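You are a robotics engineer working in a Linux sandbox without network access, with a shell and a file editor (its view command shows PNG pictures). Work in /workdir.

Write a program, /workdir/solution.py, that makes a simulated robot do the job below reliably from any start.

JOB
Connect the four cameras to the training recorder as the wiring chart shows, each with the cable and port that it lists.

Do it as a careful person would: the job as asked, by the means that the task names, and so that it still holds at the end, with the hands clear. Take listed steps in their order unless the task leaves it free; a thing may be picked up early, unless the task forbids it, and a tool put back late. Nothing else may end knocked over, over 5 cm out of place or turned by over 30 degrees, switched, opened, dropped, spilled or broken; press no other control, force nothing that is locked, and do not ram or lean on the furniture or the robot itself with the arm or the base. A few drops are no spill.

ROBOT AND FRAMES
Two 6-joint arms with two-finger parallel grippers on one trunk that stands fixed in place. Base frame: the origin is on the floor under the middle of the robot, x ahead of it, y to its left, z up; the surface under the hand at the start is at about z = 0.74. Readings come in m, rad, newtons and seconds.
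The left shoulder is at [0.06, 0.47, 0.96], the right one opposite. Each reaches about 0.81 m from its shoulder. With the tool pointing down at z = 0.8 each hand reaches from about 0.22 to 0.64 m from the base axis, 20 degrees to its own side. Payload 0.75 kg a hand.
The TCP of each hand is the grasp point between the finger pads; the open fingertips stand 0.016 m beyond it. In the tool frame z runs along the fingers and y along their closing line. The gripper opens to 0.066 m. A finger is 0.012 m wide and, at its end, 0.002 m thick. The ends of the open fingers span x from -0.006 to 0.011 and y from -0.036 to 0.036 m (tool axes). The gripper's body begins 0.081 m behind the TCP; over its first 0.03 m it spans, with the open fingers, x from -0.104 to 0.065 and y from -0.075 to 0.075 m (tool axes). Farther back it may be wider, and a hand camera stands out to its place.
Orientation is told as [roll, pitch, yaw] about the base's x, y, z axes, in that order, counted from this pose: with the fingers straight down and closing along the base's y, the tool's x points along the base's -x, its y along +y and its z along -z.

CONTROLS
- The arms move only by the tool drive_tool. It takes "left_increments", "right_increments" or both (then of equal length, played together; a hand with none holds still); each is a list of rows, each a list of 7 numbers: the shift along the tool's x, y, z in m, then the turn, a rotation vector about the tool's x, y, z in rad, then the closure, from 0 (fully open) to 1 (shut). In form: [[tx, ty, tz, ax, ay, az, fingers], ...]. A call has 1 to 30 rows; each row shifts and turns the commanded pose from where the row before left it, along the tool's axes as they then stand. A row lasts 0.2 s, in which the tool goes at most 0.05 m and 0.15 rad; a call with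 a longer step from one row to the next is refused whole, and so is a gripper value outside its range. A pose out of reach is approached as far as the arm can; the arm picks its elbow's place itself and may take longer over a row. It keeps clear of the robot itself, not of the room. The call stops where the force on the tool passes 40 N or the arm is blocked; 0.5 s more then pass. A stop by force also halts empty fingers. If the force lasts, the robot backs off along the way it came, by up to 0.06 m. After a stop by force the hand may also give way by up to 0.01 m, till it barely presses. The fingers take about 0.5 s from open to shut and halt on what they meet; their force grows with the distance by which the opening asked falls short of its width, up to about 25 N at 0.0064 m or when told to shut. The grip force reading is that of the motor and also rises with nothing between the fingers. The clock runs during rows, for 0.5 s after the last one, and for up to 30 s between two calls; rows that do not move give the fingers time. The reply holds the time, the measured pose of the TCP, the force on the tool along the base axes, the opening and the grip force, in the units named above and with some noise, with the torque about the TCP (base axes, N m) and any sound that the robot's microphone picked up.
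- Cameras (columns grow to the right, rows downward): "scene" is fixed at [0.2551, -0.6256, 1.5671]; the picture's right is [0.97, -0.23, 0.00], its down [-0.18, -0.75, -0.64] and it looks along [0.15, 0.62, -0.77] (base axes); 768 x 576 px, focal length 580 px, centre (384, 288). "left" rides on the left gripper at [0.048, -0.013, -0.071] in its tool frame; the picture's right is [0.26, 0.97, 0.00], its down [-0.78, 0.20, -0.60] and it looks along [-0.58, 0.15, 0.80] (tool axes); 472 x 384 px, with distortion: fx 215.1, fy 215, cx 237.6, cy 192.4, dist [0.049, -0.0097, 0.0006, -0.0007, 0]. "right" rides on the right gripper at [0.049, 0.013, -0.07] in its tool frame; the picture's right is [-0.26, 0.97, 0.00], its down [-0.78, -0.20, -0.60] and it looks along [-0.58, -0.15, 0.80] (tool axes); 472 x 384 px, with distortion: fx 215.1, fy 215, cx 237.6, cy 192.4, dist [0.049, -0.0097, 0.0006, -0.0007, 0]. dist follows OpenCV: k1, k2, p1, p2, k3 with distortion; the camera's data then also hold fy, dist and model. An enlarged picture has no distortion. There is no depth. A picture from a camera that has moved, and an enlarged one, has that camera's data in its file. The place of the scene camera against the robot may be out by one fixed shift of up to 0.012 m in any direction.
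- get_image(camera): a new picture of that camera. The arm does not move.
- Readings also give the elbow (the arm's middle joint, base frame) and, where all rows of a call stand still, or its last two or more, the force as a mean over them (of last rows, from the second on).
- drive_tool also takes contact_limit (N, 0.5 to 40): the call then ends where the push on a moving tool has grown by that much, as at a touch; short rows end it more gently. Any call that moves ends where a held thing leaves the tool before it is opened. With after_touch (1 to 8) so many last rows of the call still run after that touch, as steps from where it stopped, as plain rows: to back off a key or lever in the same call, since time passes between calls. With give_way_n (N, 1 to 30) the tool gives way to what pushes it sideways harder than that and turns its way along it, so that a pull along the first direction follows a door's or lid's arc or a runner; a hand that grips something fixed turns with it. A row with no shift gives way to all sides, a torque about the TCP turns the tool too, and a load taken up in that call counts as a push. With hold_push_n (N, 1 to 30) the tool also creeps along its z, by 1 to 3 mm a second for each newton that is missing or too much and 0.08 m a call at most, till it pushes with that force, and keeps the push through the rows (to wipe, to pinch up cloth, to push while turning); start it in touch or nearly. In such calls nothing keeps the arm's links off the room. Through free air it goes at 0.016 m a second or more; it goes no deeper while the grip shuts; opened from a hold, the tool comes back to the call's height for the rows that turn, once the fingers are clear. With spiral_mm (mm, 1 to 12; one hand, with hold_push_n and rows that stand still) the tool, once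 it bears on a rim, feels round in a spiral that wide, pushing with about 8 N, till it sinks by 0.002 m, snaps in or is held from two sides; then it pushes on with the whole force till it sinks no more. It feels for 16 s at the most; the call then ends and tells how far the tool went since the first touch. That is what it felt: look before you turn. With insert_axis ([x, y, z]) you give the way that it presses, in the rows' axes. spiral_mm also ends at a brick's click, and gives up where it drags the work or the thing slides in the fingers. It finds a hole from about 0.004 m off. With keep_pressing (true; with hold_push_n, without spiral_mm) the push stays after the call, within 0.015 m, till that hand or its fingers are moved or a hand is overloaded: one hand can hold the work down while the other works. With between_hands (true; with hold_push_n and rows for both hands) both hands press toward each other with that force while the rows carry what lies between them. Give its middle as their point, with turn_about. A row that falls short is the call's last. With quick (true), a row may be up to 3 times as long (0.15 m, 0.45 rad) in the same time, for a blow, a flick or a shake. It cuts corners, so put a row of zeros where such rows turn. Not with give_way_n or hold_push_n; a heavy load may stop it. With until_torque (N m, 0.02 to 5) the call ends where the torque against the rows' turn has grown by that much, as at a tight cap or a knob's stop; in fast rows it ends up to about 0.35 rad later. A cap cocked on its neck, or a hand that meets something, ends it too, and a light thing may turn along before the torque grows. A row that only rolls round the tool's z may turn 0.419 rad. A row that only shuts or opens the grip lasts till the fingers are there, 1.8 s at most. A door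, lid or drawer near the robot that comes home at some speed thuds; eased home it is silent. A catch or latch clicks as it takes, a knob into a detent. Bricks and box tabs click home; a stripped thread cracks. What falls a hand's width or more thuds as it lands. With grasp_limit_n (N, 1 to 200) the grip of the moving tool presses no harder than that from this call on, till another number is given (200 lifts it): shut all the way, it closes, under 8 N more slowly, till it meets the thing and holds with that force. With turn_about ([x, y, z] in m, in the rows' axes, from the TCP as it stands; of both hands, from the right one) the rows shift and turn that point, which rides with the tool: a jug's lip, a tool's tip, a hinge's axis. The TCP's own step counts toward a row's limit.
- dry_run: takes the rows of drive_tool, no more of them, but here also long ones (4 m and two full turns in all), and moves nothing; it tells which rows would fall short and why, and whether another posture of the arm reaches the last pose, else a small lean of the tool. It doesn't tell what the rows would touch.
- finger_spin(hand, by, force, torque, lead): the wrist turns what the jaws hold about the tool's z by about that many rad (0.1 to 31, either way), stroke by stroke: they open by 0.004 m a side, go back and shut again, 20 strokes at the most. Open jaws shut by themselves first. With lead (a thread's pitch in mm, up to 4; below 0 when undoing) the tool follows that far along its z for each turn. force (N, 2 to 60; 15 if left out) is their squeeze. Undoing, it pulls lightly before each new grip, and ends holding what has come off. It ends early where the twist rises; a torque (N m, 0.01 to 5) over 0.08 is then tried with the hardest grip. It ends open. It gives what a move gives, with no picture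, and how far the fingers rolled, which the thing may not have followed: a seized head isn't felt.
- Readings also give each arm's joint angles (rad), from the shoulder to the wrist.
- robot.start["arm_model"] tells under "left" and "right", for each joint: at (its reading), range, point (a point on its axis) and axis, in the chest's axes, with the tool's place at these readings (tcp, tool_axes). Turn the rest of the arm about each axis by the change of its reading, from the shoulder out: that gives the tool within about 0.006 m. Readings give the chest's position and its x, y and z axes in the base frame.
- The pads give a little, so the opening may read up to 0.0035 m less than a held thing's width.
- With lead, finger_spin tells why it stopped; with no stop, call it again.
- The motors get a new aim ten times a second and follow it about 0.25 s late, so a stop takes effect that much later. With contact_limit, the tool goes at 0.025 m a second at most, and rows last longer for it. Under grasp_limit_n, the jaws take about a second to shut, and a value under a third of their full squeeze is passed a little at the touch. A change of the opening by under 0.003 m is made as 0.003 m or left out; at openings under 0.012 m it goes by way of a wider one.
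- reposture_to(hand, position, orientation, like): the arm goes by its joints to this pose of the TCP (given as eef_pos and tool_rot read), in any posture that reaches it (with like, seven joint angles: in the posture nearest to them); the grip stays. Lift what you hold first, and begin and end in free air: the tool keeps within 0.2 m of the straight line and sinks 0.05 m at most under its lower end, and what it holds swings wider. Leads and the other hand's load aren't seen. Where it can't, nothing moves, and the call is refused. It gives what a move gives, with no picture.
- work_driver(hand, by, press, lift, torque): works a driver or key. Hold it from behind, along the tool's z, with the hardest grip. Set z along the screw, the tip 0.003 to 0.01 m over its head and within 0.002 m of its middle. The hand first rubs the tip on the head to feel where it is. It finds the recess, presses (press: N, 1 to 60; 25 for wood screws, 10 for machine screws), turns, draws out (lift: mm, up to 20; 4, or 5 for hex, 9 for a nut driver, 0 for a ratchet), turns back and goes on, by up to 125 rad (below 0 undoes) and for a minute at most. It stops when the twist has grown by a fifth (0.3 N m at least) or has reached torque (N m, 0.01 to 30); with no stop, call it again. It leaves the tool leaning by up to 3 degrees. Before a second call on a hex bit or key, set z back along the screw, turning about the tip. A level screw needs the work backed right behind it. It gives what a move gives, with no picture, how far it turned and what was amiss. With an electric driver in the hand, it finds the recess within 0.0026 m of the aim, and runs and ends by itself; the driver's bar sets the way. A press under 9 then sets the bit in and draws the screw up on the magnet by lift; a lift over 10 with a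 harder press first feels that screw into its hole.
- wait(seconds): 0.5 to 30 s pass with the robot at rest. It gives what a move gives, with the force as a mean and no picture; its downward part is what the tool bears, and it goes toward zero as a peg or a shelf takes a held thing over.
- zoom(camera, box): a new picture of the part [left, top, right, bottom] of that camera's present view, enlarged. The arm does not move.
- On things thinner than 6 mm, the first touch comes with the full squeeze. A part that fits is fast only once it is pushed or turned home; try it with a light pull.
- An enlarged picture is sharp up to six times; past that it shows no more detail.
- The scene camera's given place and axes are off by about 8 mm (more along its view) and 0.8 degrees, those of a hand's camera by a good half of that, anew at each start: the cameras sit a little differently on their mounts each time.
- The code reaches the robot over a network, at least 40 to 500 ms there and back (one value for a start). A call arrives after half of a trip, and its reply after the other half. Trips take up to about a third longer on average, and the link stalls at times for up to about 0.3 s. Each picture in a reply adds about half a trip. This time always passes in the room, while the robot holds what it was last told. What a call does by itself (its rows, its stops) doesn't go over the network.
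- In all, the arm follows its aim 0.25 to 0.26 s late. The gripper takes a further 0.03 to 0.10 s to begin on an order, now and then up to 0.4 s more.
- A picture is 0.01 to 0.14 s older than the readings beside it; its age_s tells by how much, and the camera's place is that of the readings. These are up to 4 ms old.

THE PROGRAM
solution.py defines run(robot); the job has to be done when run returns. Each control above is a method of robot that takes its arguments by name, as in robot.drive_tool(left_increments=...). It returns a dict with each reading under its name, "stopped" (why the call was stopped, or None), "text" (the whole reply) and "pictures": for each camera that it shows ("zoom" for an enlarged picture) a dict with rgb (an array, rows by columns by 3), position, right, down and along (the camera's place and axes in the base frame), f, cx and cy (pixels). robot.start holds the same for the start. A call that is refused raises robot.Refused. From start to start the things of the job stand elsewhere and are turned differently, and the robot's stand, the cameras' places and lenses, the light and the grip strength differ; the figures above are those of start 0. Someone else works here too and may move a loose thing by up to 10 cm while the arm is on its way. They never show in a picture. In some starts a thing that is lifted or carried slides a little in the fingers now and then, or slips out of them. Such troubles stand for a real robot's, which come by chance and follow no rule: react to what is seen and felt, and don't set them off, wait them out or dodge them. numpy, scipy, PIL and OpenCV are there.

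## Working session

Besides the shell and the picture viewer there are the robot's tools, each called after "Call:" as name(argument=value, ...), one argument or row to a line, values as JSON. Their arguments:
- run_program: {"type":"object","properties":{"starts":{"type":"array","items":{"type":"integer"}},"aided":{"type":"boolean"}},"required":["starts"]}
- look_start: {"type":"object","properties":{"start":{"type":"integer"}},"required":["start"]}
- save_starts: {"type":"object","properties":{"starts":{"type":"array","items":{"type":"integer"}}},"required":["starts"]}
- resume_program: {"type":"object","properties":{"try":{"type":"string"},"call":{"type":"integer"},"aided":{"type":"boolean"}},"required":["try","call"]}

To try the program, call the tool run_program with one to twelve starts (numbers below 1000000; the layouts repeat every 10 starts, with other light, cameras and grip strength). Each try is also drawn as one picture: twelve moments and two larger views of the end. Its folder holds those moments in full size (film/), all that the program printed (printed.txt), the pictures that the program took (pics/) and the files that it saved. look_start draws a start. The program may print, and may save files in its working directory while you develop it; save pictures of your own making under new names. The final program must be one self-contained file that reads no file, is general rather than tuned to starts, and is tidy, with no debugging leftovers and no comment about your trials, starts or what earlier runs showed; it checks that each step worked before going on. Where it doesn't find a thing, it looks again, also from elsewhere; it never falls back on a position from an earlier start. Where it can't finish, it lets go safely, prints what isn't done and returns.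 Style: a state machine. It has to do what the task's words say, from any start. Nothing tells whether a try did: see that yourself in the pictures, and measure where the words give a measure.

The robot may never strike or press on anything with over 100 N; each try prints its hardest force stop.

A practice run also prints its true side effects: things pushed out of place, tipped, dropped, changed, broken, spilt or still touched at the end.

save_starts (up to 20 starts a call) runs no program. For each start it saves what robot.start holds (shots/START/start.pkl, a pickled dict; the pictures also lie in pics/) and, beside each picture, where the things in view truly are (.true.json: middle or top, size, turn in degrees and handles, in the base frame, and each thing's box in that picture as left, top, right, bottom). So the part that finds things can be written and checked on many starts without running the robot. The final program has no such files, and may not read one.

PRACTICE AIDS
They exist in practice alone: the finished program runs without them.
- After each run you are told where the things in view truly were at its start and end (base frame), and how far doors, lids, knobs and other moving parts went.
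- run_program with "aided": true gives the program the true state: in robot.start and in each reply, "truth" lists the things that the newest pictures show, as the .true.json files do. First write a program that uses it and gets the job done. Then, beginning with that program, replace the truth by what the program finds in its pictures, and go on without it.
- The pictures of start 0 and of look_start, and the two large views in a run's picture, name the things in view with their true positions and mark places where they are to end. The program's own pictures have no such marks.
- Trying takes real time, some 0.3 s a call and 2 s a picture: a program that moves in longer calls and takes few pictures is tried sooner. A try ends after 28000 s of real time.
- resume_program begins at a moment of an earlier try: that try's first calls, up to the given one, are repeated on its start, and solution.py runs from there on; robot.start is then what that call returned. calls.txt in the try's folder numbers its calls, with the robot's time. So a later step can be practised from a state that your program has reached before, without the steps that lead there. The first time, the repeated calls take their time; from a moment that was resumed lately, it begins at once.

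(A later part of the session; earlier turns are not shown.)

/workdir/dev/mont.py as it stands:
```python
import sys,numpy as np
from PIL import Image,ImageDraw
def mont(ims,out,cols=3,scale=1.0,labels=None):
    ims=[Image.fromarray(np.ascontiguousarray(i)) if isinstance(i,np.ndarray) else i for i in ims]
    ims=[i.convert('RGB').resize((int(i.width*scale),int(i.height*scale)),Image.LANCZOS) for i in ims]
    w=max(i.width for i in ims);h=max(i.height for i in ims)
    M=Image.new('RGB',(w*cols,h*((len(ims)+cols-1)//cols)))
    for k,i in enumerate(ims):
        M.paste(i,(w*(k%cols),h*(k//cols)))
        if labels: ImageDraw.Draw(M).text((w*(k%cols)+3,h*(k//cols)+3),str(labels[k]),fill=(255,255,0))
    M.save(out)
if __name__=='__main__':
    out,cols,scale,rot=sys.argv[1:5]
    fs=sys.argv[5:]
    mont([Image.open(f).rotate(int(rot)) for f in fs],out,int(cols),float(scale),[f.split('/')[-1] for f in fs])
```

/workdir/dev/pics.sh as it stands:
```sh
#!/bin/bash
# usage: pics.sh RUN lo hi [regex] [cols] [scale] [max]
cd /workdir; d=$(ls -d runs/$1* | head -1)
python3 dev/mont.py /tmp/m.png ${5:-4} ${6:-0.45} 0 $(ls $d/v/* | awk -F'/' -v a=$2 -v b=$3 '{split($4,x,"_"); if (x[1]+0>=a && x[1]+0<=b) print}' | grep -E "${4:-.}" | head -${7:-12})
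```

```bash
cd /workdir; sed -n 300,350p src/40_models.py; python3 dev/brief.py 066_start303 | cut -c1-170 | tail -150
```

```text
    height = rows[1] - rows[0]
    chosen = [k for k in range(1, len(boxes)) if boxes[k, 3] > 0.4 * height
              and rows[0] < middles[k, 1] < rows[1] and columns[0] < middles[k, 0] < columns[1]]
    if not chosen:
        return None
    letters = np.isin(labels, chosen)
    x, y, w, h = cv2.boundingRect(np.uint8(letters))
    surroundings = np.pad(unknown, ((1, 1), (h // 3, h // 3)))[y:y + h + 2, x:x + w + 2 * (h // 3)]
    if h > 1.5 * height or surroundings.any() or min(x, y, ink.shape[1] - x - w, ink.shape[0] - y - h) == 0:
        return None
    cut = cv2.resize((ink * grow(letters, 1))[y:y + h, x:x + w], (64, 24), interpolation=cv2.INTER_AREA)
    cut = cv2.GaussianBlur(cut, (0, 0), 1.2).ravel()
    return unit(cut - cut.mean())


def socket_mark(view, pose, framed):
    """The number under a recorder's port, or the name over a camera's."""
    ys, zs = np.arange(120, -120, -1) * 0.4 * MM, (np.arange(40, -40, -1) * 0.4 + (-20 if framed else 25)) * MM
    face = face_picture(view, pose, ys, zs, np.where(view.fingers, np.nan, view.grey), np.nan)
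    if framed:
        return lettering(face[14:], (6, 46), (95, 145))
    return lettering(255 - face, (15, 65), (15, 225))


def chart_rows(view):
    """The chart's rows as (camera's name, cable's hue, port's number), found by their coloured
    bars, and the angles by which those seem to slant."""
    wall, marks = Pose(view.camera.t + X * 0.4), np.arange(420, -420, -1) * MM
    channels = [face_picture(view, wall, marks, marks, np.where(view.fingers, np.nan, view.rgb[..., k]), np.nan)
                for k in range(3)]
    rgb = np.dstack(channels)
    colour = np.nan_to_num(np.ptp(rgb / np.nanmedian(rgb / rgb.mean(2, keepdims=True), (0, 1)), axis=2))
    strong = np.uint8(colour > 0.25 * np.nanmedian(rgb.max(2)))
    rows, slants = [], []
    for outline in cv2.findContours(cv2.morphologyEx(strong, cv2.MORPH_CLOSE, np.ones((1, 21))),
                                    cv2.RETR_LIST, cv2.CHAIN_APPROX_SIMPLE)[0]:
        middle, (length, height), angle = cv2.minAreaRect(outline)
        if length < height:
            length, height, angle = height, length, angle - 90
        if length < 80 or not 3.5 < length / height < 10 or cv2.contourArea(outline) < 0.65 * length * height:
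            continue
        slants.append(half_wrap(angle * DEG))
        axes = turn(Z * slants[-1])[:2, :2] * [length / 160, height / 28]
        strip = cv2.warpAffine(rgb, np.c_[axes, middle - axes @ [220, 32]], (440, 64),
                               flags=cv2.INTER_LINEAR | cv2.WARP_INVERSE_MAP, borderValue=(np.nan,) * 3)
        paper = np.nanpercentile(strip[:, 305:330], 75, axis=(0, 1))
        ink = 255 - 255 * strip.max(2) / paper.max()
        name, number = lettering(ink[:, :138], (16, 48), (25, 135)), lettering(ink[:, 302:], (14, 50), (10, 90))
        if name is not None and number is not None:
            rows.append((name, np.angle(np.nanmean(chroma(strip[20:44, 145:295] / paper))), number))
    return rows, slants
== 066_start303
 order ['red','green','purple','orange'] [['orange','red'],['purple','green']]
66 Rc L (25,0,0) r [.271 .037] -96 g l >(394.55.6-67.4)
88 Oc L (25,0,0) r [.4 .096] -64 g l >(336.162.5-77.6)
116 Pc R (25,0,9) r [.241 -.067] 96 g l >(399.6-88.668.)
144 Rc L (21,0,0) d21 [.391 .054] -64 g l e HOME
183 Gc R (25,0,0) r [.364 -.02 ] 76 g l >(39.8.6.)
206 Gc L (21,0,0) d21 [.38 .069] 68 g l e HOME
246 Pc R (25,0,0) d25 [.418 -.108] 12 g l e HOME
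286 Oc L (25,0,0) r [.333 .074] -76 g l >(35.-8.-75.)
310 Oc R (25,0,0) d25 [.349 -.079] -72 g l e HOME
350 rake Rp L [.207 .063] -88
367 rake Pp R [.196 -.047] 76
384 rake Rp L [.215 .065] -80
400 Op L (25,15,0) r [.454 .061] -40 g l >(43.-6.-45.)
423 Op R (32,30,0) d32 [.458 -.081] -56 g l e HOME
463 Gp R (25,0,0) r [.308 -.251] -84 g l >(41.4.45.)
486 Gp L (17,0,0) d17 [.396 .012] 40 g l e HOME
527 rake Rp L [.212 .064] -84
543 Rp L (25,0,-9) d25 [.291 .072] -52 g l e HOME
599 tug Pp R 9 (8,0,0) [.18 -.415] -176.5 !route
627 tug Pp R 7 (8,0,-12) [.18 -.415] -165.8 w.0034 >(27.-36.-12.)
666 tug Pp R 5 (8,0,-12) [.18 -.38] -135.4 w.0011
700 tug Pp R 1 (25,0,-12) [.18 -.385] -154.6 w.0034 >(29.-14.-105.) !stop
737 tug Pp R 1 (-12,0,-12) [.27 -.21] -17.1 w.0
771 tug Pp R 5 (25,0,0) [.175 -.195] -173.9
797 tug Pp R 3 (25,0,12) [.175 -.195] 171.5
823 tug Pp R 7 (25,0,0) [.175 -.195] -178.2 w.0038 >(29.-32.-12.)
864 tug Pp R 1 (8,0,0) [.375 -.275] -18.9 w.0
897 tug Pp R 12 (8,0,0) [.175 -.205] 155.8 w.011
932 Pp R (40,0,0) d40 [.246 -.254] 120
959 tug Pp R 1 (8,0,12) [.3 -.29] -154.8 w.0
993 tug Pp R 1 (8,0,-12) [.295 -.29 ] -66.6
1023 tug Pp R 9 (8,0,0) [.175 -.22 ] 161.6 w.0
1056 tug Pp R 15 (8,0,0) [.175 -.22 ] 178. w.0
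1089 tug Pp R 1 (8,0,0) [.315 -.29 ] -172.2 w.0
1122 tug Pp R 18 (8,0,0) [.175 -.22 ] 161.5 w.0
1155 tug Pp R 3 (8,0,12) [.305 -.285] -153.2
1181 tug Pp R 3 (25,0,0) [.175 -.225] 157.8 w.003 >(37.-10.9.)
1219 Pp R (17,0,0) d40 [.323 -.236] 8
1245 tug Pp R 7 (8,0,12) [.175 -.16 ] 147.6 w.0034 >(29.-8.105.)
1284 tug Pp R 3 (25,0,0) [.175 -.16 ] 156.6 w.003 >(27.-22.12.)
1323 Pp R (40,0,0) d40 [.243 -.26 ] 168
1349 Pp R (40,0,0) d40 [.243 -.26 ] 168
1375 tug Pp R 1 (25,0,0) [.195 -.265] 17.6 w.0046 >(37.-24.9.)
1413 Pp R (32,-15,0) d32 [.284 -.313] -156
1440 Pp R (21,0,0) d40 [.336 -.297] 16
1466 tug Pp R 7 (8,0,0) [.195 -.275] -166. !route
1494 tug Pp R 5 (8,0,0) [.195 -.275] -173.4 w.0034 >(27.-26.12.)
1532 tug Pp R 1 (25,0,0) [.195 -.305] 175.1 w.0034 >(27.-16.12.)
1570 Pp R (25,0,0) d25 [.374 -.227] 24
1597 tug Pp R 5 (8,0,12) [.185 -.14 ] 148.5 w.0008
1631 tug Pp R 1 (25,0,12) [.18 -.14] 152.9 w.0015
1665 tug Pp R 9 (8,0,0) [.18 -.14] 151.5 w.0008
1698 tug Pp R 18 (8,0,0) [.18 -.145] 157.1
1728 tug Pp R 7 (8,0,0) [.18 -.145] 153.1 w.0008
1761 Pp R (32,0,0) d32 [.376 -.242] 0
1788 tug Pp R 1 (25,0,12) [.18 -.145] 153.2 w.0023 >(33.-2.9.)
1810 Pp L (25,0,0) d25 [.225 .095] 128 g l e HOME
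```

```bash
cd /workdir; sed -n 400,778p src/60_job.py
```

```text
        pick.sighting = sightings[0]
        pick.sighting.pose = measured[1]
        return self.choose

    def choose(self):
        """Choose the hand and the grip by what has just been seen of the plug."""
        pick, hand, picks = self.pick, self.hand, self.plan([self.pick.sighting])
        if not picks:
            pick.tail = None
            return self.let_go
        self.pick = min(picks, key=lambda other: other.cost + (7.5 - 2 * self.tries_left) * (other.hand is not hand))
        self.pick.regrips_left, self.tries_left = pick.regrips_left, self.tries_left - 1
        shift, angle = pick.hover.distance(self.pick.hover)
        if self.pick.tail or self.pick.grip is RAKE:
            return self.begin([self.pick])
        if self.pick.hand is not hand or ((angle > 0.7 or shift > 0.08) and self.tries_left > 0):
            return self.approach if self.tries_left >= 0 else self.let_go
        return self.grasp

    def tug(self):
        """Pinch the cable behind a plug that cannot be taken itself, and draw the plug out along it.
        The pinch is so light that a cable that is fast somewhere slides through it."""
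        pick, hand = self.pick, self.use(self.pick.hand)
        say('tug', pick.socket.name, hand.side, pick.tail, pick.grip.name, np.round(pick.plug.t[:2], 3), fmt(pick.spot), round(pick.cost, 1))  #D
        pinched = self.pinch_cable(pick.cable, pick.spot, pick.grip)
        if pinched is None:
            return self.let_go
        spot, tool = pinched
        pick.socket.begun = True
        self.held = tool.inverse @ spot @ Pose(X * pick.tail * 0.01 - CONE_END)
        hand.glide(tool.shifted(Z * 6 * MM))
        pick.cable.roll = np.clip(pick.cable.roll, -60 * DEG, 60 * DEG)
        hand.pinch(LIGHT_PINCH)
        way = [tool.shifted(Z * 0.008 - spot.R[:, 0] * back) for back in np.arange(0, 0.081, 0.01)]
        hand.move(list(takewhile(hand.can, way)) or way[:1])
        pick.plug = level((hand.pose @ self.held).t, spot.heading)
        return self.lay_down

    def rake(self):
        """Draw a plug away from the foot of the stand with the shut fingertips. The fingers cannot get round it there,
        and other cables would sweep it over the bench's edge."""
        pick, hand = self.pick, self.use(self.pick.hand)
        say('rake', pick.socket.name, hand.side, np.round(pick.plug.t[:2], 3), round(pick.plug.heading / DEG), round(pick.cost, 1))  #D
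        hand.open_to(FULL_OPENING, 0)
        measured = hand.go(backed(pick.spot @ RAKE.tool, 0.06)) and self.measure_loose(pick.plug, 2.8, 0.015, 12)
        if measured:
            tool = rake_spot(measured[1], hand.pose.heading - hand.read_pose.heading) @ RAKE.tool
            hand.open_to(0)
            hand.place(tool.shifted([0.012, 0, 0.015]), 1.5 * MM, 2)
            hand.move([tool.shifted(np.array([x, 0, z]) * MM) for x, z in ((9, 12), (6, 9.5), (3.5, 7), (1.5, 4.5), (0, 2.5))])
            dbg('on', np.round((hand.pose.t - tool.t) * 1e3, 1), fmt(hand.pose), fmt(hand.read_pose))  #D
            tool = tool.shifted(X * (hand.pose.t - tool.t))
            hand.glide(tool.shifted(Z * 3 * MM), 2 * MM)
            dbg('low', np.round((hand.pose.t - tool.t) * 1e3, 1), hand.readings[hand.side + '_ft_force'])  #D
            shot(hand.look(tool.t, 2.8), 'rake')  #D
            hand.move([tool.shifted([ahead, 0, 1.5 * MM]) for ahead in np.arange(4 * MM, NEAREST_PLACE - tool.t[0], 6 * MM)])
            dbg('raked', np.round((hand.pose.t - tool.t) * 1e3, 1))  #D
            shot(hand.look(hand.pose.t, 2.8), 'raked')  #D
            hand.glide(backed(hand.pose, 0.02))
            hand.open_to(FULL_OPENING, 0)
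        return self.let_go

    def grasp(self):
        """Come down on the plug in steps, measuring it anew, and pinch it."""
        pick, hand, grip = self.pick, self.hand, self.pick.grip
        dbg('grasp', pick.socket.name, grip.name, fmt(pick.plug))  #D
        if not hand.go(backed(pick.plug @ grip.tool, 0.045)):
            return self.let_go
        planned, view = grip.cost_at(pick.cable.roll), self.fit_lying(0.015, 12)
        if view is None:
            return self.let_go
        if self.tries_left >= 0 and grip.cost_at(pick.cable.roll) > planned + 3:
            hand.glide(backed(hand.pose, 0.04))
            return self.choose
        _, opening, back = grip.fitted(view, other_things(view, pick.cable, pick.plug), pick.plug)
        tool = grip.placed(opening, back, pick.cable.roll)
        dbg('opening', opening, back)  #D
        hand.open_to(opening, 0)
        if not hand.glide((pick.plug @ tool).shifted(Z * 0.014)) or self.fit_lying(5 * MM, 4) is None:
            return self.let_go
        hand.place((pick.plug @ tool).shifted(Z * 0.011), 1.5 * MM, 2)
        hand.place(pick.plug @ tool, 1.5 * MM, 2)
        dbg('down', np.round(hand.pose.step_to(pick.plug @ tool) * 1e3, 1))  #D
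        if hand.pose.distance(pick.plug @ tool)[0] > 4 * MM:
            hand.glide((pick.plug @ tool).shifted(Z * 7 * MM))
            hand.open_to(grip.span + 3 * MM)
            hand.glide(pick.plug @ tool, 3 * MM)
            hand.relax()
            dbg('down again', np.round(hand.pose.step_to(pick.plug @ tool) * 1e3, 1))  #D
        if grip.roll:
            hand.follow([pick.plug @ grip.placed(BOOT_WIDTH - 3 * MM, back, pick.cable.roll)], -Z * 3, rest=0)
        hand.pinch()
        self.held = grip.held @ Pose(X * back) @ rolled(np.round((pick.cable.roll - grip.roll) / (90 * DEG)) * 90 * DEG)
        return self.lift

    def lift(self):
        """Raise the plug, out from under the stand first, and see how it is held."""
        hand = self.hand
        dbg('width', hand.width)  #D
        if hand.width < 7 * MM:
            return self.let_go
        self.pick.socket.begun = True
        out = X * max(0, STAND_X + 0.03 - (hand.pose @ self.held)(NOSE_TIP)[0])
        hand.move([hand.pose.shifted(out * share + Z * up) for share, up in ((0.5, 0.006), (1, 0.012), (1, 0.025))])
        seen = self.fit_held(hand.look((hand.pose @ self.held)(-X * 8 * MM), 4), 0.45)
        self.tries_left = 4
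        if not self.pick.final:
            return self.lay_down
        return self.carry if seen and self.well_held() else self.regrip

    def regrip(self):
        """Set the plug down and take it anew. One that a twisted cable would roll over stays lightly pinched
        and pressed on the bench while the fingers slide over it."""
        pick, hand = self.pick, self.hand
        pick.regrips_left -= 1
        if pick.regrips_left < 0 or hand.width < BOOT_HEIGHT or (hand.width > BOOT_WIDTH + MM and pick.cable.twisted):
            return self.lay_down
        say('regrip')  #D
        place, reached = self.set_down(nearby_places(pick, self.views, pick.plug), [(hand, pick.final)])
        if not reached:
            return self.let_go
        pick.plug, pick.grip = level(np.r_[(hand.pose @ self.held).t[:2], LYING_Z], place.heading), pick.final
        if not pick.cable.twisted:
            self.open_gently()
            hand.open_to(FULL_OPENING, 0)
            return self.grasp
        hand.pinch(LIGHT_PINCH)
        hand.follow(hand.pose.line_to((pick.plug @ pick.grip.tool).shifted(-Z * MM), 2 * MM, 0.06), -Z * 6, rest=2)
        dbg('slid', np.round(hand.pose.step_to(pick.plug @ pick.grip.tool) / np.repeat([MM, DEG], 3), 1), hand.width)  #D
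        hand.relax()
        hand.pinch()
        self.held = pick.grip.held
        return self.lift

    def lay_down(self):
        """Put the plug where it is wanted, or where it is easier to take for this hand or the other."""
        pick, cable = self.pick, self.pick.cable
        if cable.goal:
            place, _ = self.set_down(nearby_places(pick, self.views, cable.goal), [])
        else:
            place, _ = self.set_down(resting_places(pick, self.views), next_takers(pick, self.hands))
        if cable.astray:
            cable.astray = pick.socket.begun = False
        cable.laid.append(place.t)
        cable.roll = 0.0 if pick.tail else cable.roll
        return self.let_go

    def give_up(self):
        """This hand does not get the plug in as it holds it now."""
        say('give up')  #D
        self.pick.socket.setbacks[self.hand.side] += 1
        return self.lay_down

    def let_go(self):
        """Leave the plug; a way that has left it where it was will not be the first choice again."""
        say('let go')  #D
        self.pick.cable.tried.append((self.pick.origin, self.pick.tail))
        self.leave()
        return self.survey

    # ------------------------------------------------------------ plugging in

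    def carry(self):
        hand = self.hand
        self.target = self.pick.socket.pose
        if hand.go(at_socket(self.target, self.held, -0.04, 0, 0.01), CARRY_Z):
            return self.align
        return self.give_up

    def align(self):
        """Close in on the socket, low and a little to its side so that the camera sees both it and the plug."""
        hand, socket = self.hand, self.pick.socket
        self.tries_left -= 1
        for gap, aside in ((26, 6), (11, 4)):
            if not hand.glide(self.aimed(-gap, -aside * hand.sign, -3)):
                return self.give_up
            view = hand.look(((hand.pose @ self.held).t + self.target.t) / 2, 3.4)
            if hand.width < 7 * MM:
                return self.let_go
            if gap > 20 and not self.fit_held(view, 0.55):
                return self.give_up
            if gap > 20 and not self.well_held():
                return self.regrip
            plug = view.tool @ self.held
            hidden = view.fingers | grow(view.mask(plug(NOSE), plug(BOOT)) | view.coloured & (view.saturation > 0.3), 3)
            places = match_sockets(view, self.target, socket.framed, hidden, [(gap / 2 + 2) * MM] * 2)
            fit = fit_edges(view, socket_model(socket.framed, hidden), places[0][1],
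                            [8 * MM] * 3 + [0.015] * 3, (6, 4, 3, 2)) if places else Fit(self.target)
            dbg('socket', places and round(places[0][0], 2), fit.count, round(fit.share, 2), fmt(fit.pose), 'tip', np.round((fit.pose.inverse @ plug)(NOSE_TIP) * 1e3, 1))  #D
            shot(view, 'align', plug, socket=fit.pose)  #D
            if fit.share > 0.6:
                self.note_sockets(view, {socket: fit.pose}, 0.4 * MM, 10 * DEG)
                self.target = Pose(self.sights[-1].pose.t, socket.pose.R)
            elif gap > 20:
                return self.align if self.tries_left > 0 else self.give_up
        return self.enter

    def enter(self):
        """Touch the face just above the socket, and wag the tip down over it until it slips in."""
        hand = self.hand
        hand.heard, self.face_depth = '', 0.0
        hand.move([self.aimed(-8, 0, 6.5), self.aimed(-5.5, 0, 5.5), self.aimed(-3, 0, 4.5)])
        trace = [self.tip]  #D
        if hand.follow([self.aimed(-0.5, 0, 4), self.aimed(1.2, 0, 3.5)], rest=0) is None:
            return self.withdraw
        trace += [self.tip]  #D
        self.push([self.aimed(1.2, 0, 3.5)], 2.5)
        trace += [self.tip]  #D
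        self.face_depth = np.clip(self.tip[0], -1.5, 2.8)
        for goal in (-0.3, -0.3, -1.3, 1.2):
            depth, aside, up = self.tip
            if depth > self.face_depth + (1.8 if up < 2.5 else 4):
                break
            self.push([self.aimed(self.face_depth + 1.2 * share, aside * (1 - share), up + (goal - up) * share)
                       @ Pose(R=turn(Z * wag)) for share, wag in zip(np.linspace(0.1, 1, 10), WAGGING)],
                      2.5, np.clip(goal - up, -0.5, 0.5))
            trace += [self.tip]  #D
        dbg('enter', *np.round(trace, 1))  #D
        return self.seat

    def seat(self):
        """Push straight on until the latch is heard or the plug is all the way in; hard only where it is well in."""
        def limit():
            return np.clip(3 * self.depth, 8, 30) if self.depth < full + 0.5 else 16 * (self.depth < full + 9)

        full = SEATED_DEPTH / MM
        if self.shove(1, limit, lambda: self.snapped):
            self.shove(1, lambda: 13, lambda: self.depth > full - 0.8)
        elif self.depth < full - 0.8 or np.abs(self.tip[1:]).max() > 2.5:
            return self.withdraw
        depth, aside, up = self.tip
        self.push([self.aimed(depth + step, aside, up) for step in (1, 2)], 8)
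        dbg('pressed', np.round(self.tip, 1))  #D
        self.hand.relax()
        return self.release

    def withdraw(self):
        """Draw the plug back for another try. One that sticks in the socket is let go and looked at."""
        hand = self.hand
        say('not home', np.round(self.tip, 1))  #D
        shot(hand.look(self.target.t, 4), 'stuck', hand.pose @ self.held, socket=self.target)  #D
        if not self.shove(-1, lambda: 30, lambda: self.depth < 2):
            self.tries_left -= 1
            return self.seat if self.tries_left > 0 else self.release
        hand.follow(hand.pose.line_to(self.aimed(-12, *self.tip[1:]), 4 * MM, 0.1), rest=3)
        if hand.width < BOOT_HEIGHT - MM:
            return self.release
        return self.align if self.tries_left > 0 else self.give_up

    def release(self):
        hand = self.hand
        say('home', self.pick.socket.name, np.round(self.tip, 1), 'face', round(self.face_depth, 1))  #D
        hand.open_to(0.024)
        hand.follow(hand.pose.line_to(backed(hand.pose, 0.03), 0.01, 0.1) + [backed(hand.pose, 0.05), backed(hand.pose, 0.07)])
        hand.open_to(FULL_OPENING)
        return self.verify

    def verify(self):
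        """See how the plug stands in its socket."""
        socket = self.pick.socket
        plug = standing_plug(self.hand.look(socket.pose(BOOT_MIDDLE), 2.8), socket)
        if not plug: say('not seen')  #D
        socket.filled, socket.proud = self.snapped or bool(plug), bool(plug) and socket.gap_to(plug) > MOST_GAP
        if socket.filled:
            socket.cable.laid, socket.cable.roll = [], 0.0
        return self.press_home if socket.proud and self.picks_left > 0 else self.survey

    def press_home(self):
        """Pinch a plug that stands proud of its socket, to push it in."""
        socket = next(socket for socket in self.sockets if socket.proud)
        say('proud', socket.name)  #D
        self.picks_left, self.tries_left, socket.filled = self.picks_left - 5, 3, False
        self.note_obstacles()
        ways, socket.filled, socket.proud = inserters(socket, self.hands), True, False
        if not ways:
            return self.survey
        hand, grip = min(ways, key=ways.get)
        self.use(hand).open_to(FULL_OPENING, 0)
        plug = hand.go(backed(socket.pose @ grip.tool, 0.05)) and standing_plug(hand.look(socket.pose(BOOT_MIDDLE), 2.8), socket)
        if not plug or socket.gap_to(plug) < MOST_GAP:
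            return self.survey
        plug, socket.filled = Pose(plug.t, socket.pose.R), False
        self.pick = Pick(Sighting(socket.cable, plug, [], 0), socket, hand, grip, plug, 0, 0, grip)
        self.target, self.held, self.face_depth, hand.heard = plug @ Pose(X * socket.gap_to(plug)), grip.held, 0.0, ''
        hand.open_to(0.026)
        for distance in (0.015, 0):
            hand.place(backed(plug @ grip.tool, distance), 1.5 * MM, 2)
        hand.pinch()
        return self.seat

    # ------------------------------------------------------------ ending

    def check_stand(self):
        """Look back along the foot of the stand for a loop of cable that leans on it."""
        self.note_obstacles()
        for hand in sorted(self.hands, key=lambda hand: hand is not self.hand):
            point = STAND_FOOT + Y * 0.16 * hand.sign
            poses = (hand.vantage(point, distance, slope * DEG, heading * DEG)
                     for heading, distance, slope in product((180, 160, -160, 140, -140), (0.24, 0.2), (68, 60)))
            self.use(hand).open_to(FULL_OPENING, 0)
            if not any(hand.go(pose) for pose in islice((pose for pose in poses if hand.can(pose, 0.012)), 4)):
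                continue
            view = hand.look(point, 1.1)
            shot(view, 'back')  #D
            for cable in self.cables:
                apex = leaning_point(view, cable)
                if apex is not None:
                    self.leaning = cable, apex
                    return self.tuck if self.tucks_left > 0 else self.inspect
        self.leaning = None
        return self.inspect

    def tuck(self):
        """Draw a leaning loop off the stand by one of its legs, and let it back, low, into the gap underneath."""
        (cable, apex), self.tucks_left = self.leaning, self.tucks_left - 1
        hand = self.hands[int(apex[1] < 0)]
        view = self.look_down(hand, np.array([STAND_X + 0.08, apex[1], TABLE_Z]))
        ways = leg_pinches(view, cable, hand, apex) if view else []
        if not ways:
            return self.check_stand
        _, spot, grip = min(ways, key=lambda way: way[0])
        say('tuck', cable.name, fmt(spot), grip.name)  #D
        shot(view, 'tuck', spot)  #D
        cable.tried.append((spot.t, None))
        pinched = self.pinch_cable(cable, spot, grip)
        if pinched:
            spot, tool = pinched
            away = spot.R[:, 0] * np.sign(spot.R[0, 0])
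            dipped = Pose(spot.t + Z * 2 * MM, turn(np.cross(away, Z) * 10 * DEG)) @ tool.shifted(-spot.t)
            hand.relax()
            for backs in ((0.01, 0.02, 0.03, 0.04), np.arange(0.035, -0.001, -0.005)):
                way = [dipped.shifted(away * back) for back in backs]
                hand.move(list(takewhile(lambda pose: hand.can(pose, 0), way)) or [hand.pose])
        self.leave()
        return self.check_stand

    def inspect(self):
        """See that every plug still stands in its socket, all the way in."""
        plugs, begun = {}, [socket for socket in self.sockets if socket.begun]
        for socket in sorted(begun, key=lambda s: -s.pose.t[1] * self.hand.sign):
            hand = self.hands[int(socket.pose.t[1] < 0)]
            for pose in islice(hand.close_vantages(socket.pose.t), 0, 12, 3):
                if not plugs.get(socket) and self.use(hand).go(pose):
                    hand.open_to(FULL_OPENING)
                    view = hand.look(socket.pose(BOOT_MIDDLE), 2.0)
                    shot(view, 'inspect', socket.pose)  #D
                    plugs = {other: plugs.get(other) or standing_plug(view, other) for other in begun}
        for socket in begun:
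            socket.filled = bool(plugs.get(socket))
            socket.proud = socket.filled and socket.gap_to(plugs[socket]) > MOST_GAP
            if not socket.filled: say('unplugged', socket.name)  #D
        if self.picks_left <= 0:
            return self.finish
        if any(socket.proud for socket in begun):
            return self.press_home
        return self.survey if any(cable.open_sockets for cable in self.cables) else self.finish

    def recover(self):
        """After a step that has broken off: let go, and go on if enough is known for that."""
        self.picks_left, self.hooks = self.picks_left - 20, []
        for cable in self.cables:
            cable.goal = None
        self.leave()
        return self.survey if self.picks_left > 0 and any(socket.measured for socket in self.sockets) else self.finish

    def finish(self):
        if len(self.cables) < CABLE_COUNT:
            print(f'Not done: only {len(self.cables)} rows of the chart could be read.')
        for socket in self.sockets:
            if socket.proud or not socket.filled:
                print(f'Not done: {socket.name} is not connected.')
        if self.leaning:
            print(f'Not done: the {self.leaning[0].name} cable may still lean on the stand.')
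        for hand in self.hands:
            self.park(hand)


def run(robot):
    Job(robot).run()
```

```bash
cd /workdir; ls runs/066_start303 runs/066_start303/film; cat runs/066_start303/printed.txt | tail -5 | cut -c1-200; ls runs/066_start303/v | sed -n '1,400p' | grep -E "survey|inspect" | awk 'NR%4==0' | tr '\n' ' '
```

```text
runs/066_start303:
calls.txt
dbg.txt
film
film.png
log.pkl
pics
printed.txt
solution.py
v

runs/066_start303/film:
00_0s.png
01_82s.png
02_147s.png
03_293s.png
04_461s.png
05_794s.png
06_977s.png
07_1336s.png
08_1645s.png
09_2242s.png
10_2619s.png
11_3031s.png
0182_survey.jpg 0245_survey.jpg 0309_survey.jpg 0366_survey.jpg 0400_survey.jpg 0463_survey.jpg 0527_survey.jpg 0582_survey.jpg 0590_survey.jpg 0599_survey.jpg 0613_survey.jpg 0622_survey.jpg 0648_survey.jpg 0656_survey.jpg 0665_survey.jpg 0686_survey.jpg 0695_survey.jpg 0721_survey.jpg 0729_survey.jpg 0751_survey.jpg 0759_survey.jpg 0768_survey.jpg 0781_survey.jpg 0789_survey.jpg 0803_survey.jpg 0811_survey.jpg 0820_survey.jpg 0848_survey.jpg 0856_survey.jpg 0877_survey.jpg 0885_survey.jpg 0894_survey.jpg 0916_survey.jpg 0924_survey.jpg 0939_survey.jpg 0947_survey.jpg 0956_survey.jpg 0977_survey.jpg 0985_survey.jpg 1003_survey.jpg 1011_survey.jpg 1020_survey.jpg 1040_survey.jpg 1048_survey.jpg 1069_survey.jpg 1077_survey.jpg 1086_survey.jpg 1106_survey.jpg 1114_survey.jpg 1135_survey.jpg 1143_survey.jpg 1152_survey.jpg 1165_survey.jpg 1173_survey.jpg 1199_survey.jpg 1207_survey.jpg 1216_survey.jpg 1229_survey.jpg 1237_survey.jpg 1264_survey.jpg 1272_survey.jpg 1281_survey.jpg 1307_survey.jpg 1315_survey.jpg 
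```

```bash
cd /workdir; python3 - <<'E'
import cv2,glob,numpy as np
fs=sorted(glob.glob('runs/066_start303/film/*.png'))
ims=[cv2.imread(f) for f in fs]
print(ims[0].shape)
sel=[0,3,4,5,6,8,10,11]
ims=[cv2.resize(ims[i],(640,480)) for i in sel]
cv2.imwrite('/tmp/m.png',np.vstack([np.hstack(ims[i:i+2]) for i in range(0,8,2)]))
E
```

```text
(400, 640, 3)
```

View /tmp/m.png

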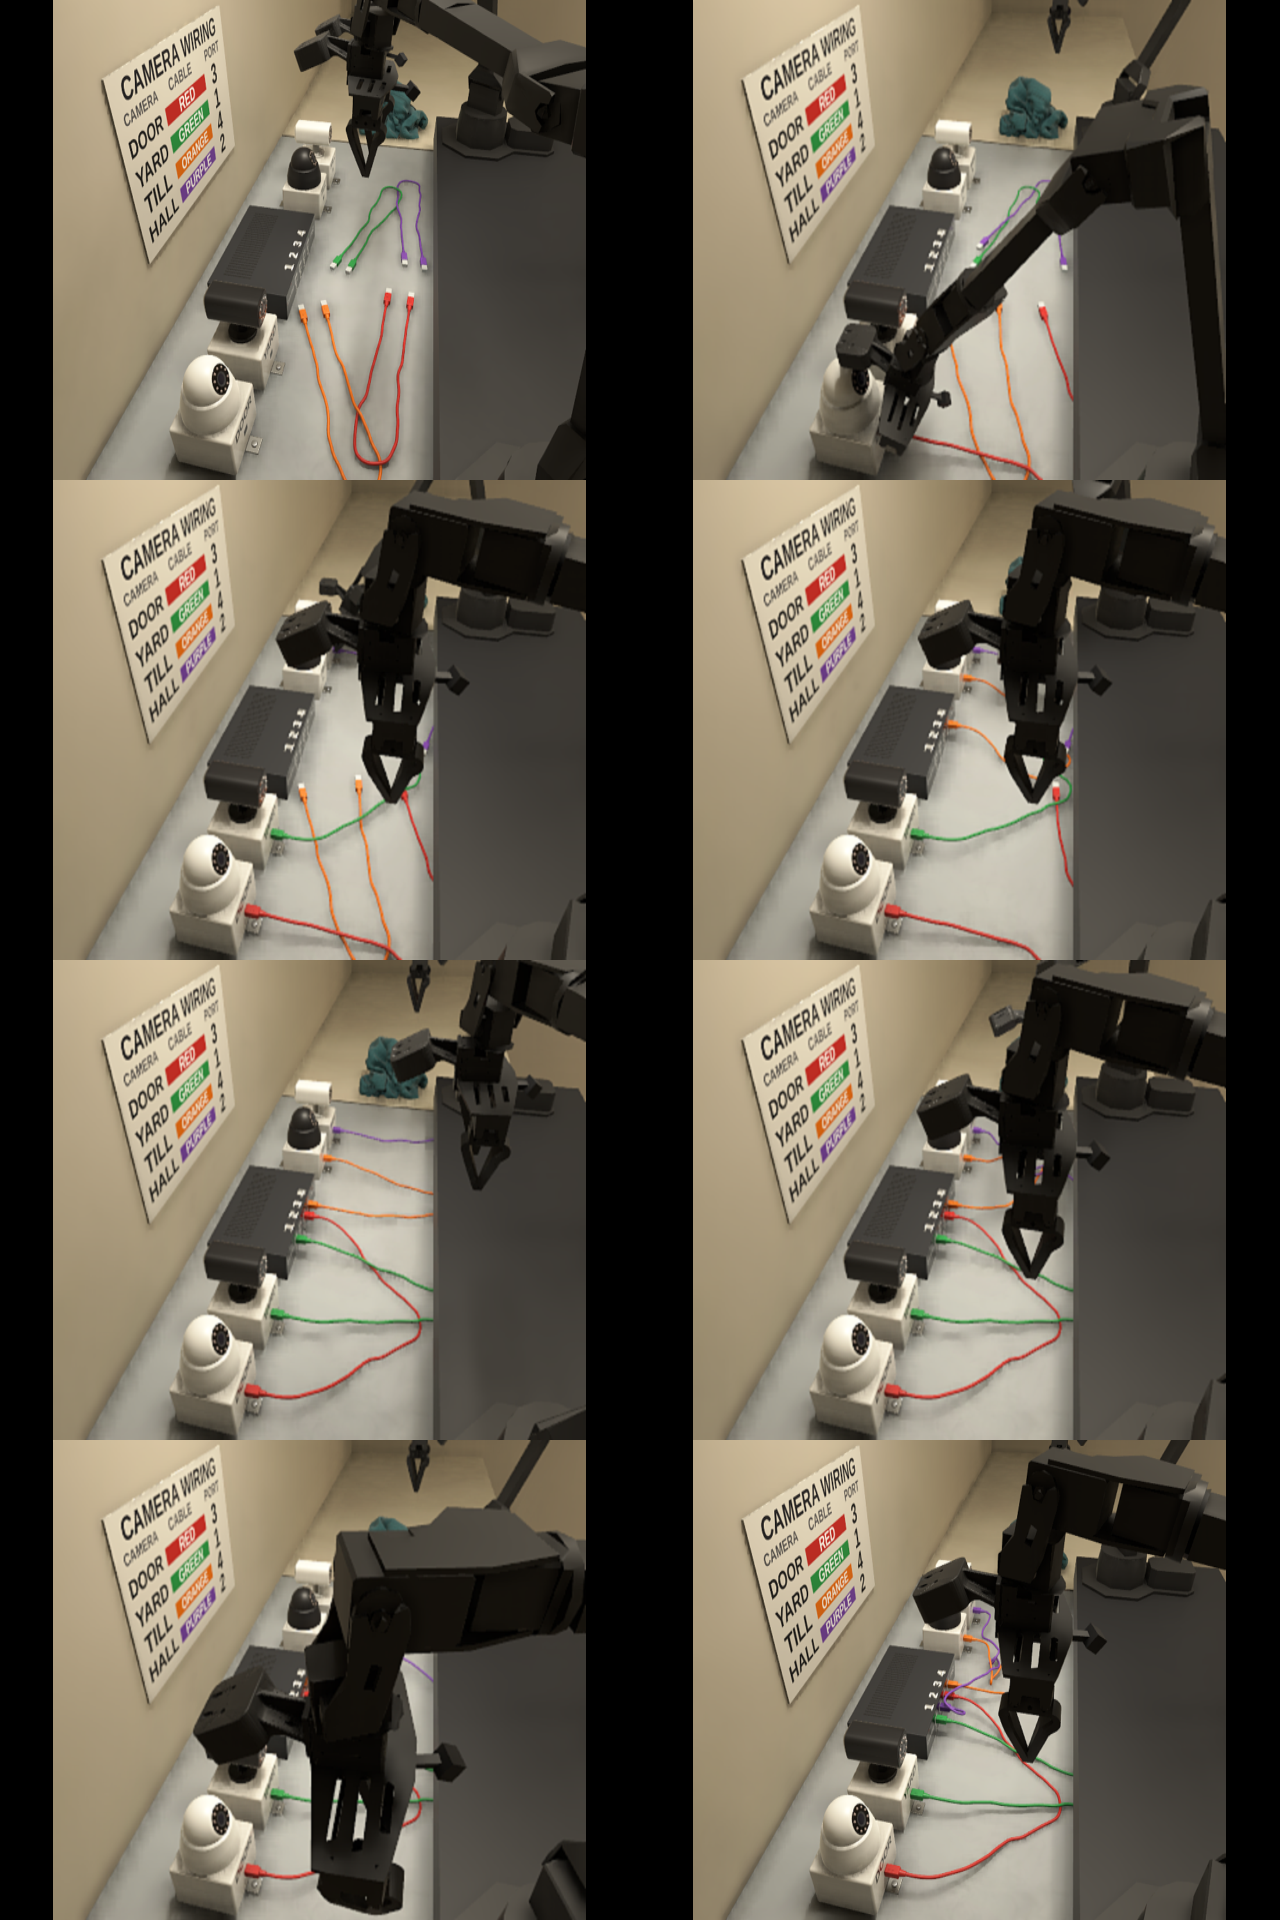

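```bash
cd /workdir; grep -H MISHAP runs/066*/dbg.txt | head; for r in runs/066* runs/065*; do if grep -q "## rake\| rake " $r/dbg.txt; then echo == $r; grep -E "rake| on \[| low \[" $r/dbg.txt | cut -c1-150; fi; done | head -90
```

```text
== runs/066_start301
[543] -- rake t 985 cpu 70
[543] ## rake the purple cable's recorder port right [ 0.21  -0.136] 96 22.1
[548] on [1.5 0.8 4. ] [ 217.  -178.2  761.6] ypr [  -2.1   38.1 -180. ] [ 216.7 -181.   755.3] ypr [  0.8  35.2 179.2]
[549] low [-0.1  0.6  3.6] [6.1, 5.1, 6.6]
[551] raked [46.   2.   3.3]
== runs/066_start303
[349] -- rake t 576 cpu 41
[350] ## rake the red cable's recorder port left [0.207 0.063] -88 6.3
[355] on [ 5.  -0.3  6.3] [210.5  97.  766.8] ypr [ -3.4  37.5 179.7] [209.   94.9 773.4] ypr [  0.6  39.8 180. ]
[356] low [ 0.2 -0.3  5.8] [-5.8, 11.1, 12.9]
[358] raked [49.8 -0.9 -1.8]
[366] -- rake t 611 cpu 43
[367] ## rake the purple cable's recorder port right [ 0.196 -0.047] 76 9.0
[372] on [1.9 0.1 3.5] [192.2 -82.3 762. ] ypr [   1.8   37.9 -179.6] [188.2 -86.1 765.1] ypr [ -0.   39.1 178.6]
[373] low [0.2 0.3 3.6] [-5.7, -10.6, 6.9]
[375] raked [72.7  1.5 -0.3]
[383] -- rake t 646 cpu 44
[384] ## rake the red cable's recorder port left [0.215 0.065] -80 11.7
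[389] on [ 4.2 -1.3  6.2] [212.1  97.4 766.8] ypr [ -3.5  37.6 179.8] [210.6  95.3 773.4] ypr [   0.5   39.9 -179.9]
[390] low [ 0.2 -1.2  5.9] [-2.5, 4.6, 9.9]
[392] raked [45.4 -0.5 -2.1]
[527] -- rake t 881 cpu 57
[527] ## rake the red cable's recorder port left [0.212 0.064] -84 161.7
[532] on [ 0.9 -0.3  3.5] [209.3 100.7 763.7] ypr [  -3.8   37.7 -179.8] [208.1  98.4 770.2] ypr [   0.3   40.  -179.5]
[533] low [-0.8 -0.2  2.7] [3.4, -4.0, 3.1]
[535] raked [55.7 -0.3  1.4]
== runs/066_start309
[181] -- rake t 262 cpu 22
[181] ## rake the red cable's recorder port left [0.196 0.147] -80 6.8
[186] on [ 4.6 -0.5  8.2] [195.1 188.  766.2] ypr [  3.9  38.1 179.9] [185.2 193.9 762.9] ypr [  -0.5   36.2 -179. ]
[187] low [-2.   0.7  3.4] [-2.4, 7.6, 18.4]
[189] raked [58.2 -3.3  3. ]
== runs/066_start319
[180] -- rake t 296 cpu 22
[180] ## rake the red cable's recorder port left [0.196 0.144] -80 6.8
[185] on [3.5 0.4 5.8] [193.5 186.4 764.4] ypr [  4.1  37.8 179.9] [184.3 191.7 761.2] ypr [  -0.6   35.9 -179.3]
[186] low [-0.1 -0.4  3.3] [-5.9, 6.5, 6.6]
[188] raked [73.3 -2.2  2.7]
== runs/065_start241
[504] -- rake t 788 cpu 73
[504] ## rake the green cable's recorder port left [0.214 0.316] -84 11.5
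[509] on [ 0.9 -0.7  2.5] [213.2 352.2 761.8] ypr [ -8.2  38.1 179.7] [217.  349.6 757.4] ypr [  -0.2   35.2 -176.3]
[512] raked [48.6 -0.1 -2.3]
[908] -- rake t 1394 cpu 123
[908] ## rake the purple cable's recorder port right [ 0.205 -0.141] 100 12.2
[913] on [1.5 0.8 4.1] [ 211.9 -179.2  761.4] ypr [  -2.4   37.9 -179.7] [ 214.5 -181.9  755. ] ypr [  0.5  35.  179.8]
[916] raked [48.6  5.5  3.3]
== runs/065_start249
[173] -- rake t 318 cpu 21
[173] ## rake the red cable's recorder port left [0.193 0.144] -80 6.8
[178] on [2.7 0.1 5.8] [191.1 185.1 764.1] ypr [   4.1   38.1 -180. ] [184.3 189.6 759.8] ypr [  -0.7   36.1 -179.4]
[181] raked [ 9.5 -0.  -0.4]
[189] -- rake t 352 cpu 24
[189] ## rake the red cable's recorder port left [0.192 0.144] -80 12.3
[194] on [4.8 0.4 8.5] [191.6 185.  767.1] ypr [   4.4   38.  -179.9] [184.8 189.5 762.7] ypr [  -0.4   36.  -179.3]
[197] raked [3.9 0.8 3.7]
[609] -- rake t 1076 cpu 65
[610] ## rake the red cable's recorder port left [0.213 0.152] -72 162.1
[616] on [ 2.2 -0.6  3.8] [203.  188.4 762.8] ypr [  4.3  37.9 179.7] [197.4 191.7 758.2] ypr [ -0.9  35.9 180. ]
[619] raked [57.9 -5.2  3.1]
== runs/065_start251
[532] -- rake t 863 cpu 64
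[532] ## rake the purple cable's recorder port right [ 0.207 -0.148] 76 8.2
[537] on [ 1.7 -0.5  3.2] [ 201.5 -190.3  761. ] ypr [  -2.    37.8 -179.6] [ 201.8 -194.6  755. ] ypr [  0.8  34.9 179.5]
[540] raked [60.5  6.6  2.2]
== runs/065_start253
[443] -- rake t 681 cpu 50
[443] ## rake the red cable's recorder port left [0.213 0.066] -88 6.2
[449] on [ 1.7 -0.5  3.8] [213.5 102.9 763.2] ypr [ -4.   38.  179.8] [210.6 102.2 769.8] ypr [   0.2   40.4 -179.5]
[452] raked [48.7 -5.9  3.2]
== runs/065_start259
[170] -- rake t 249 cpu 21
[170] ## rake the red cable's recorder port left [0.194 0.143] -80 6.8
[175] on [3.5 1.2 5.6] [192.3 186.3 764. ] ypr [   4.1   38.1 -179.8] [184.2 192.8 760.5] ypr [  -0.4   36.2 -178.9]
[178] raked [12.4  1.5 -1.5]
[186] -- rake t 277 cpu 24
[186] ## rake the red cable's recorder port left [0.193 0.143] -80 12.3
[191] on [5.  0.1 7.5] [192.9 186.  766. ] ypr [  3.9  38.  179.8] [184.8 192.5 762.4] ypr [  -0.6   36.1 -179.3]
[194] raked [28.4 -1.2 -1.7]
== runs/065_start269
[173] -- rake t 253 cpu 21
[173] ## rake the red cable's recorder port left [0.197 0.145] -80 6.8
[178] on [2.4 0.9 6.3] [194.2 188.7 764.2] ypr [   4.    38.  -179.9] [184.2 194.2 761. ] ypr [  -0.6   36.2 -178.9]
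[181] raked [60.3 -2.7  2.2]
== runs/065_start279
[171] -- rake t 274 cpu 22
[171] ## rake the red cable's recorder port left [0.192 0.146] -80 6.8
[176] on [4.7 0.4 8.3] [191.2 186.9 766.8] ypr [   4.2   38.1 -180. ] [184.9 191.2 762.6] ypr [  -0.7   36.1 -179.5]
[179] raked [36.2  2.2 -0.8]
```

```bash
cd /workdir; ls runs/066_start303/v | grep -E "rake" | tr '\n' ' '; dev/pics.sh 066_start303 340 545 "rake" 4 0.6 12
```

```text
0357_rake.jpg 0359_raked.jpg 0374_rake.jpg 0376_raked.jpg 0391_rake.jpg 0393_raked.jpg 0534_rake.jpg 0536_raked.jpg 
```

View /tmp/m.png

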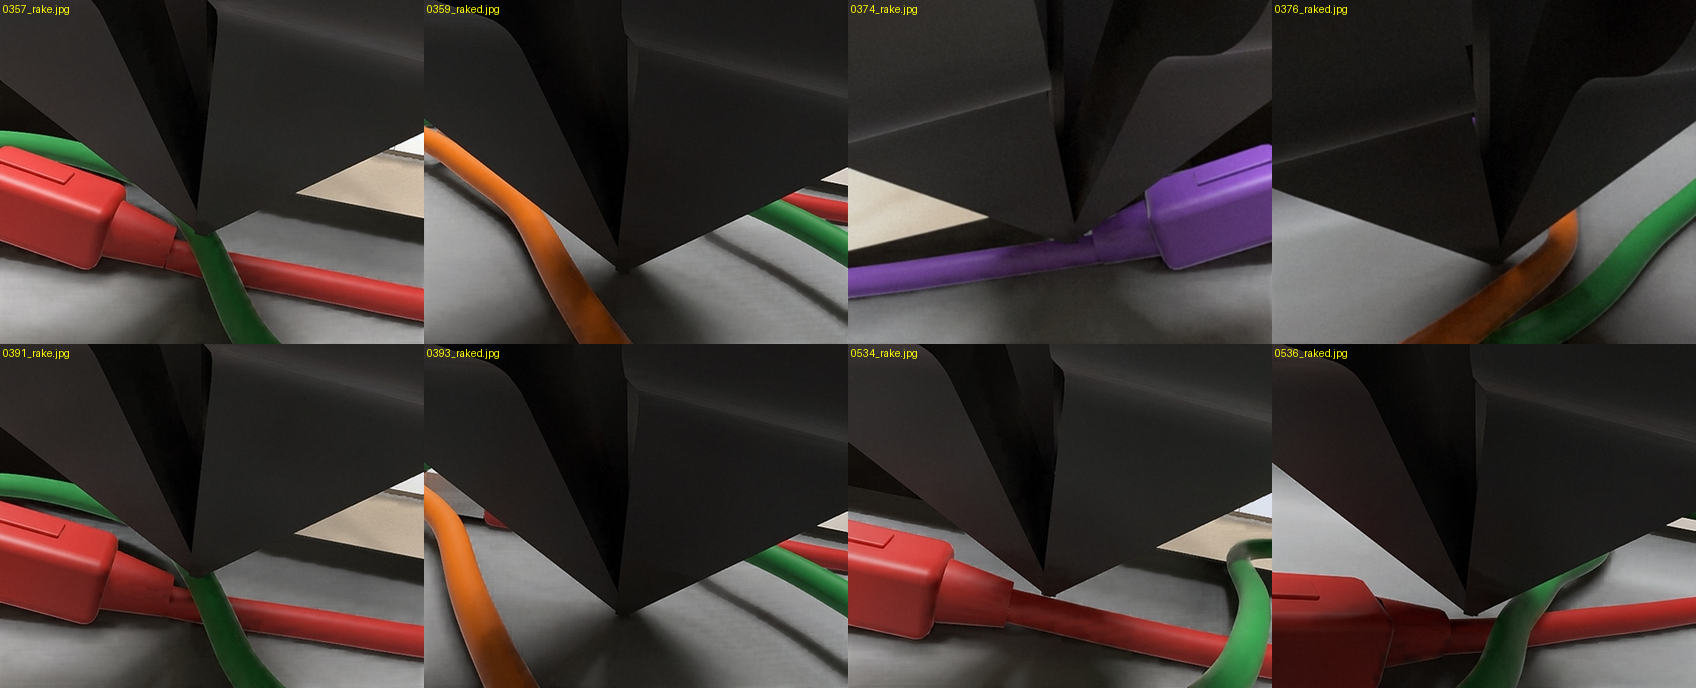

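```bash
cd /workdir; python3 dev/story.py 066_start303 300 620 3 700; sed -n '/^\[376\]/,/^\[470\]/p' runs/066_start303/dbg.txt | grep -E "survey|##" | cut -c1-200
```

```text
Traceback (most recent call last):
  File "/workdir/dev/story.py", line 24, in <module>
    im,f=topview(R.view(i),S); acc=im*0 if acc is None else acc; acc[f]=im[f]
                 ~~~~~~^^^
  File "<string>", line 52, in view
AttributeError: Can't get attribute 'Refused' on <module '__main__' from '/workdir/dev/story.py'>
```

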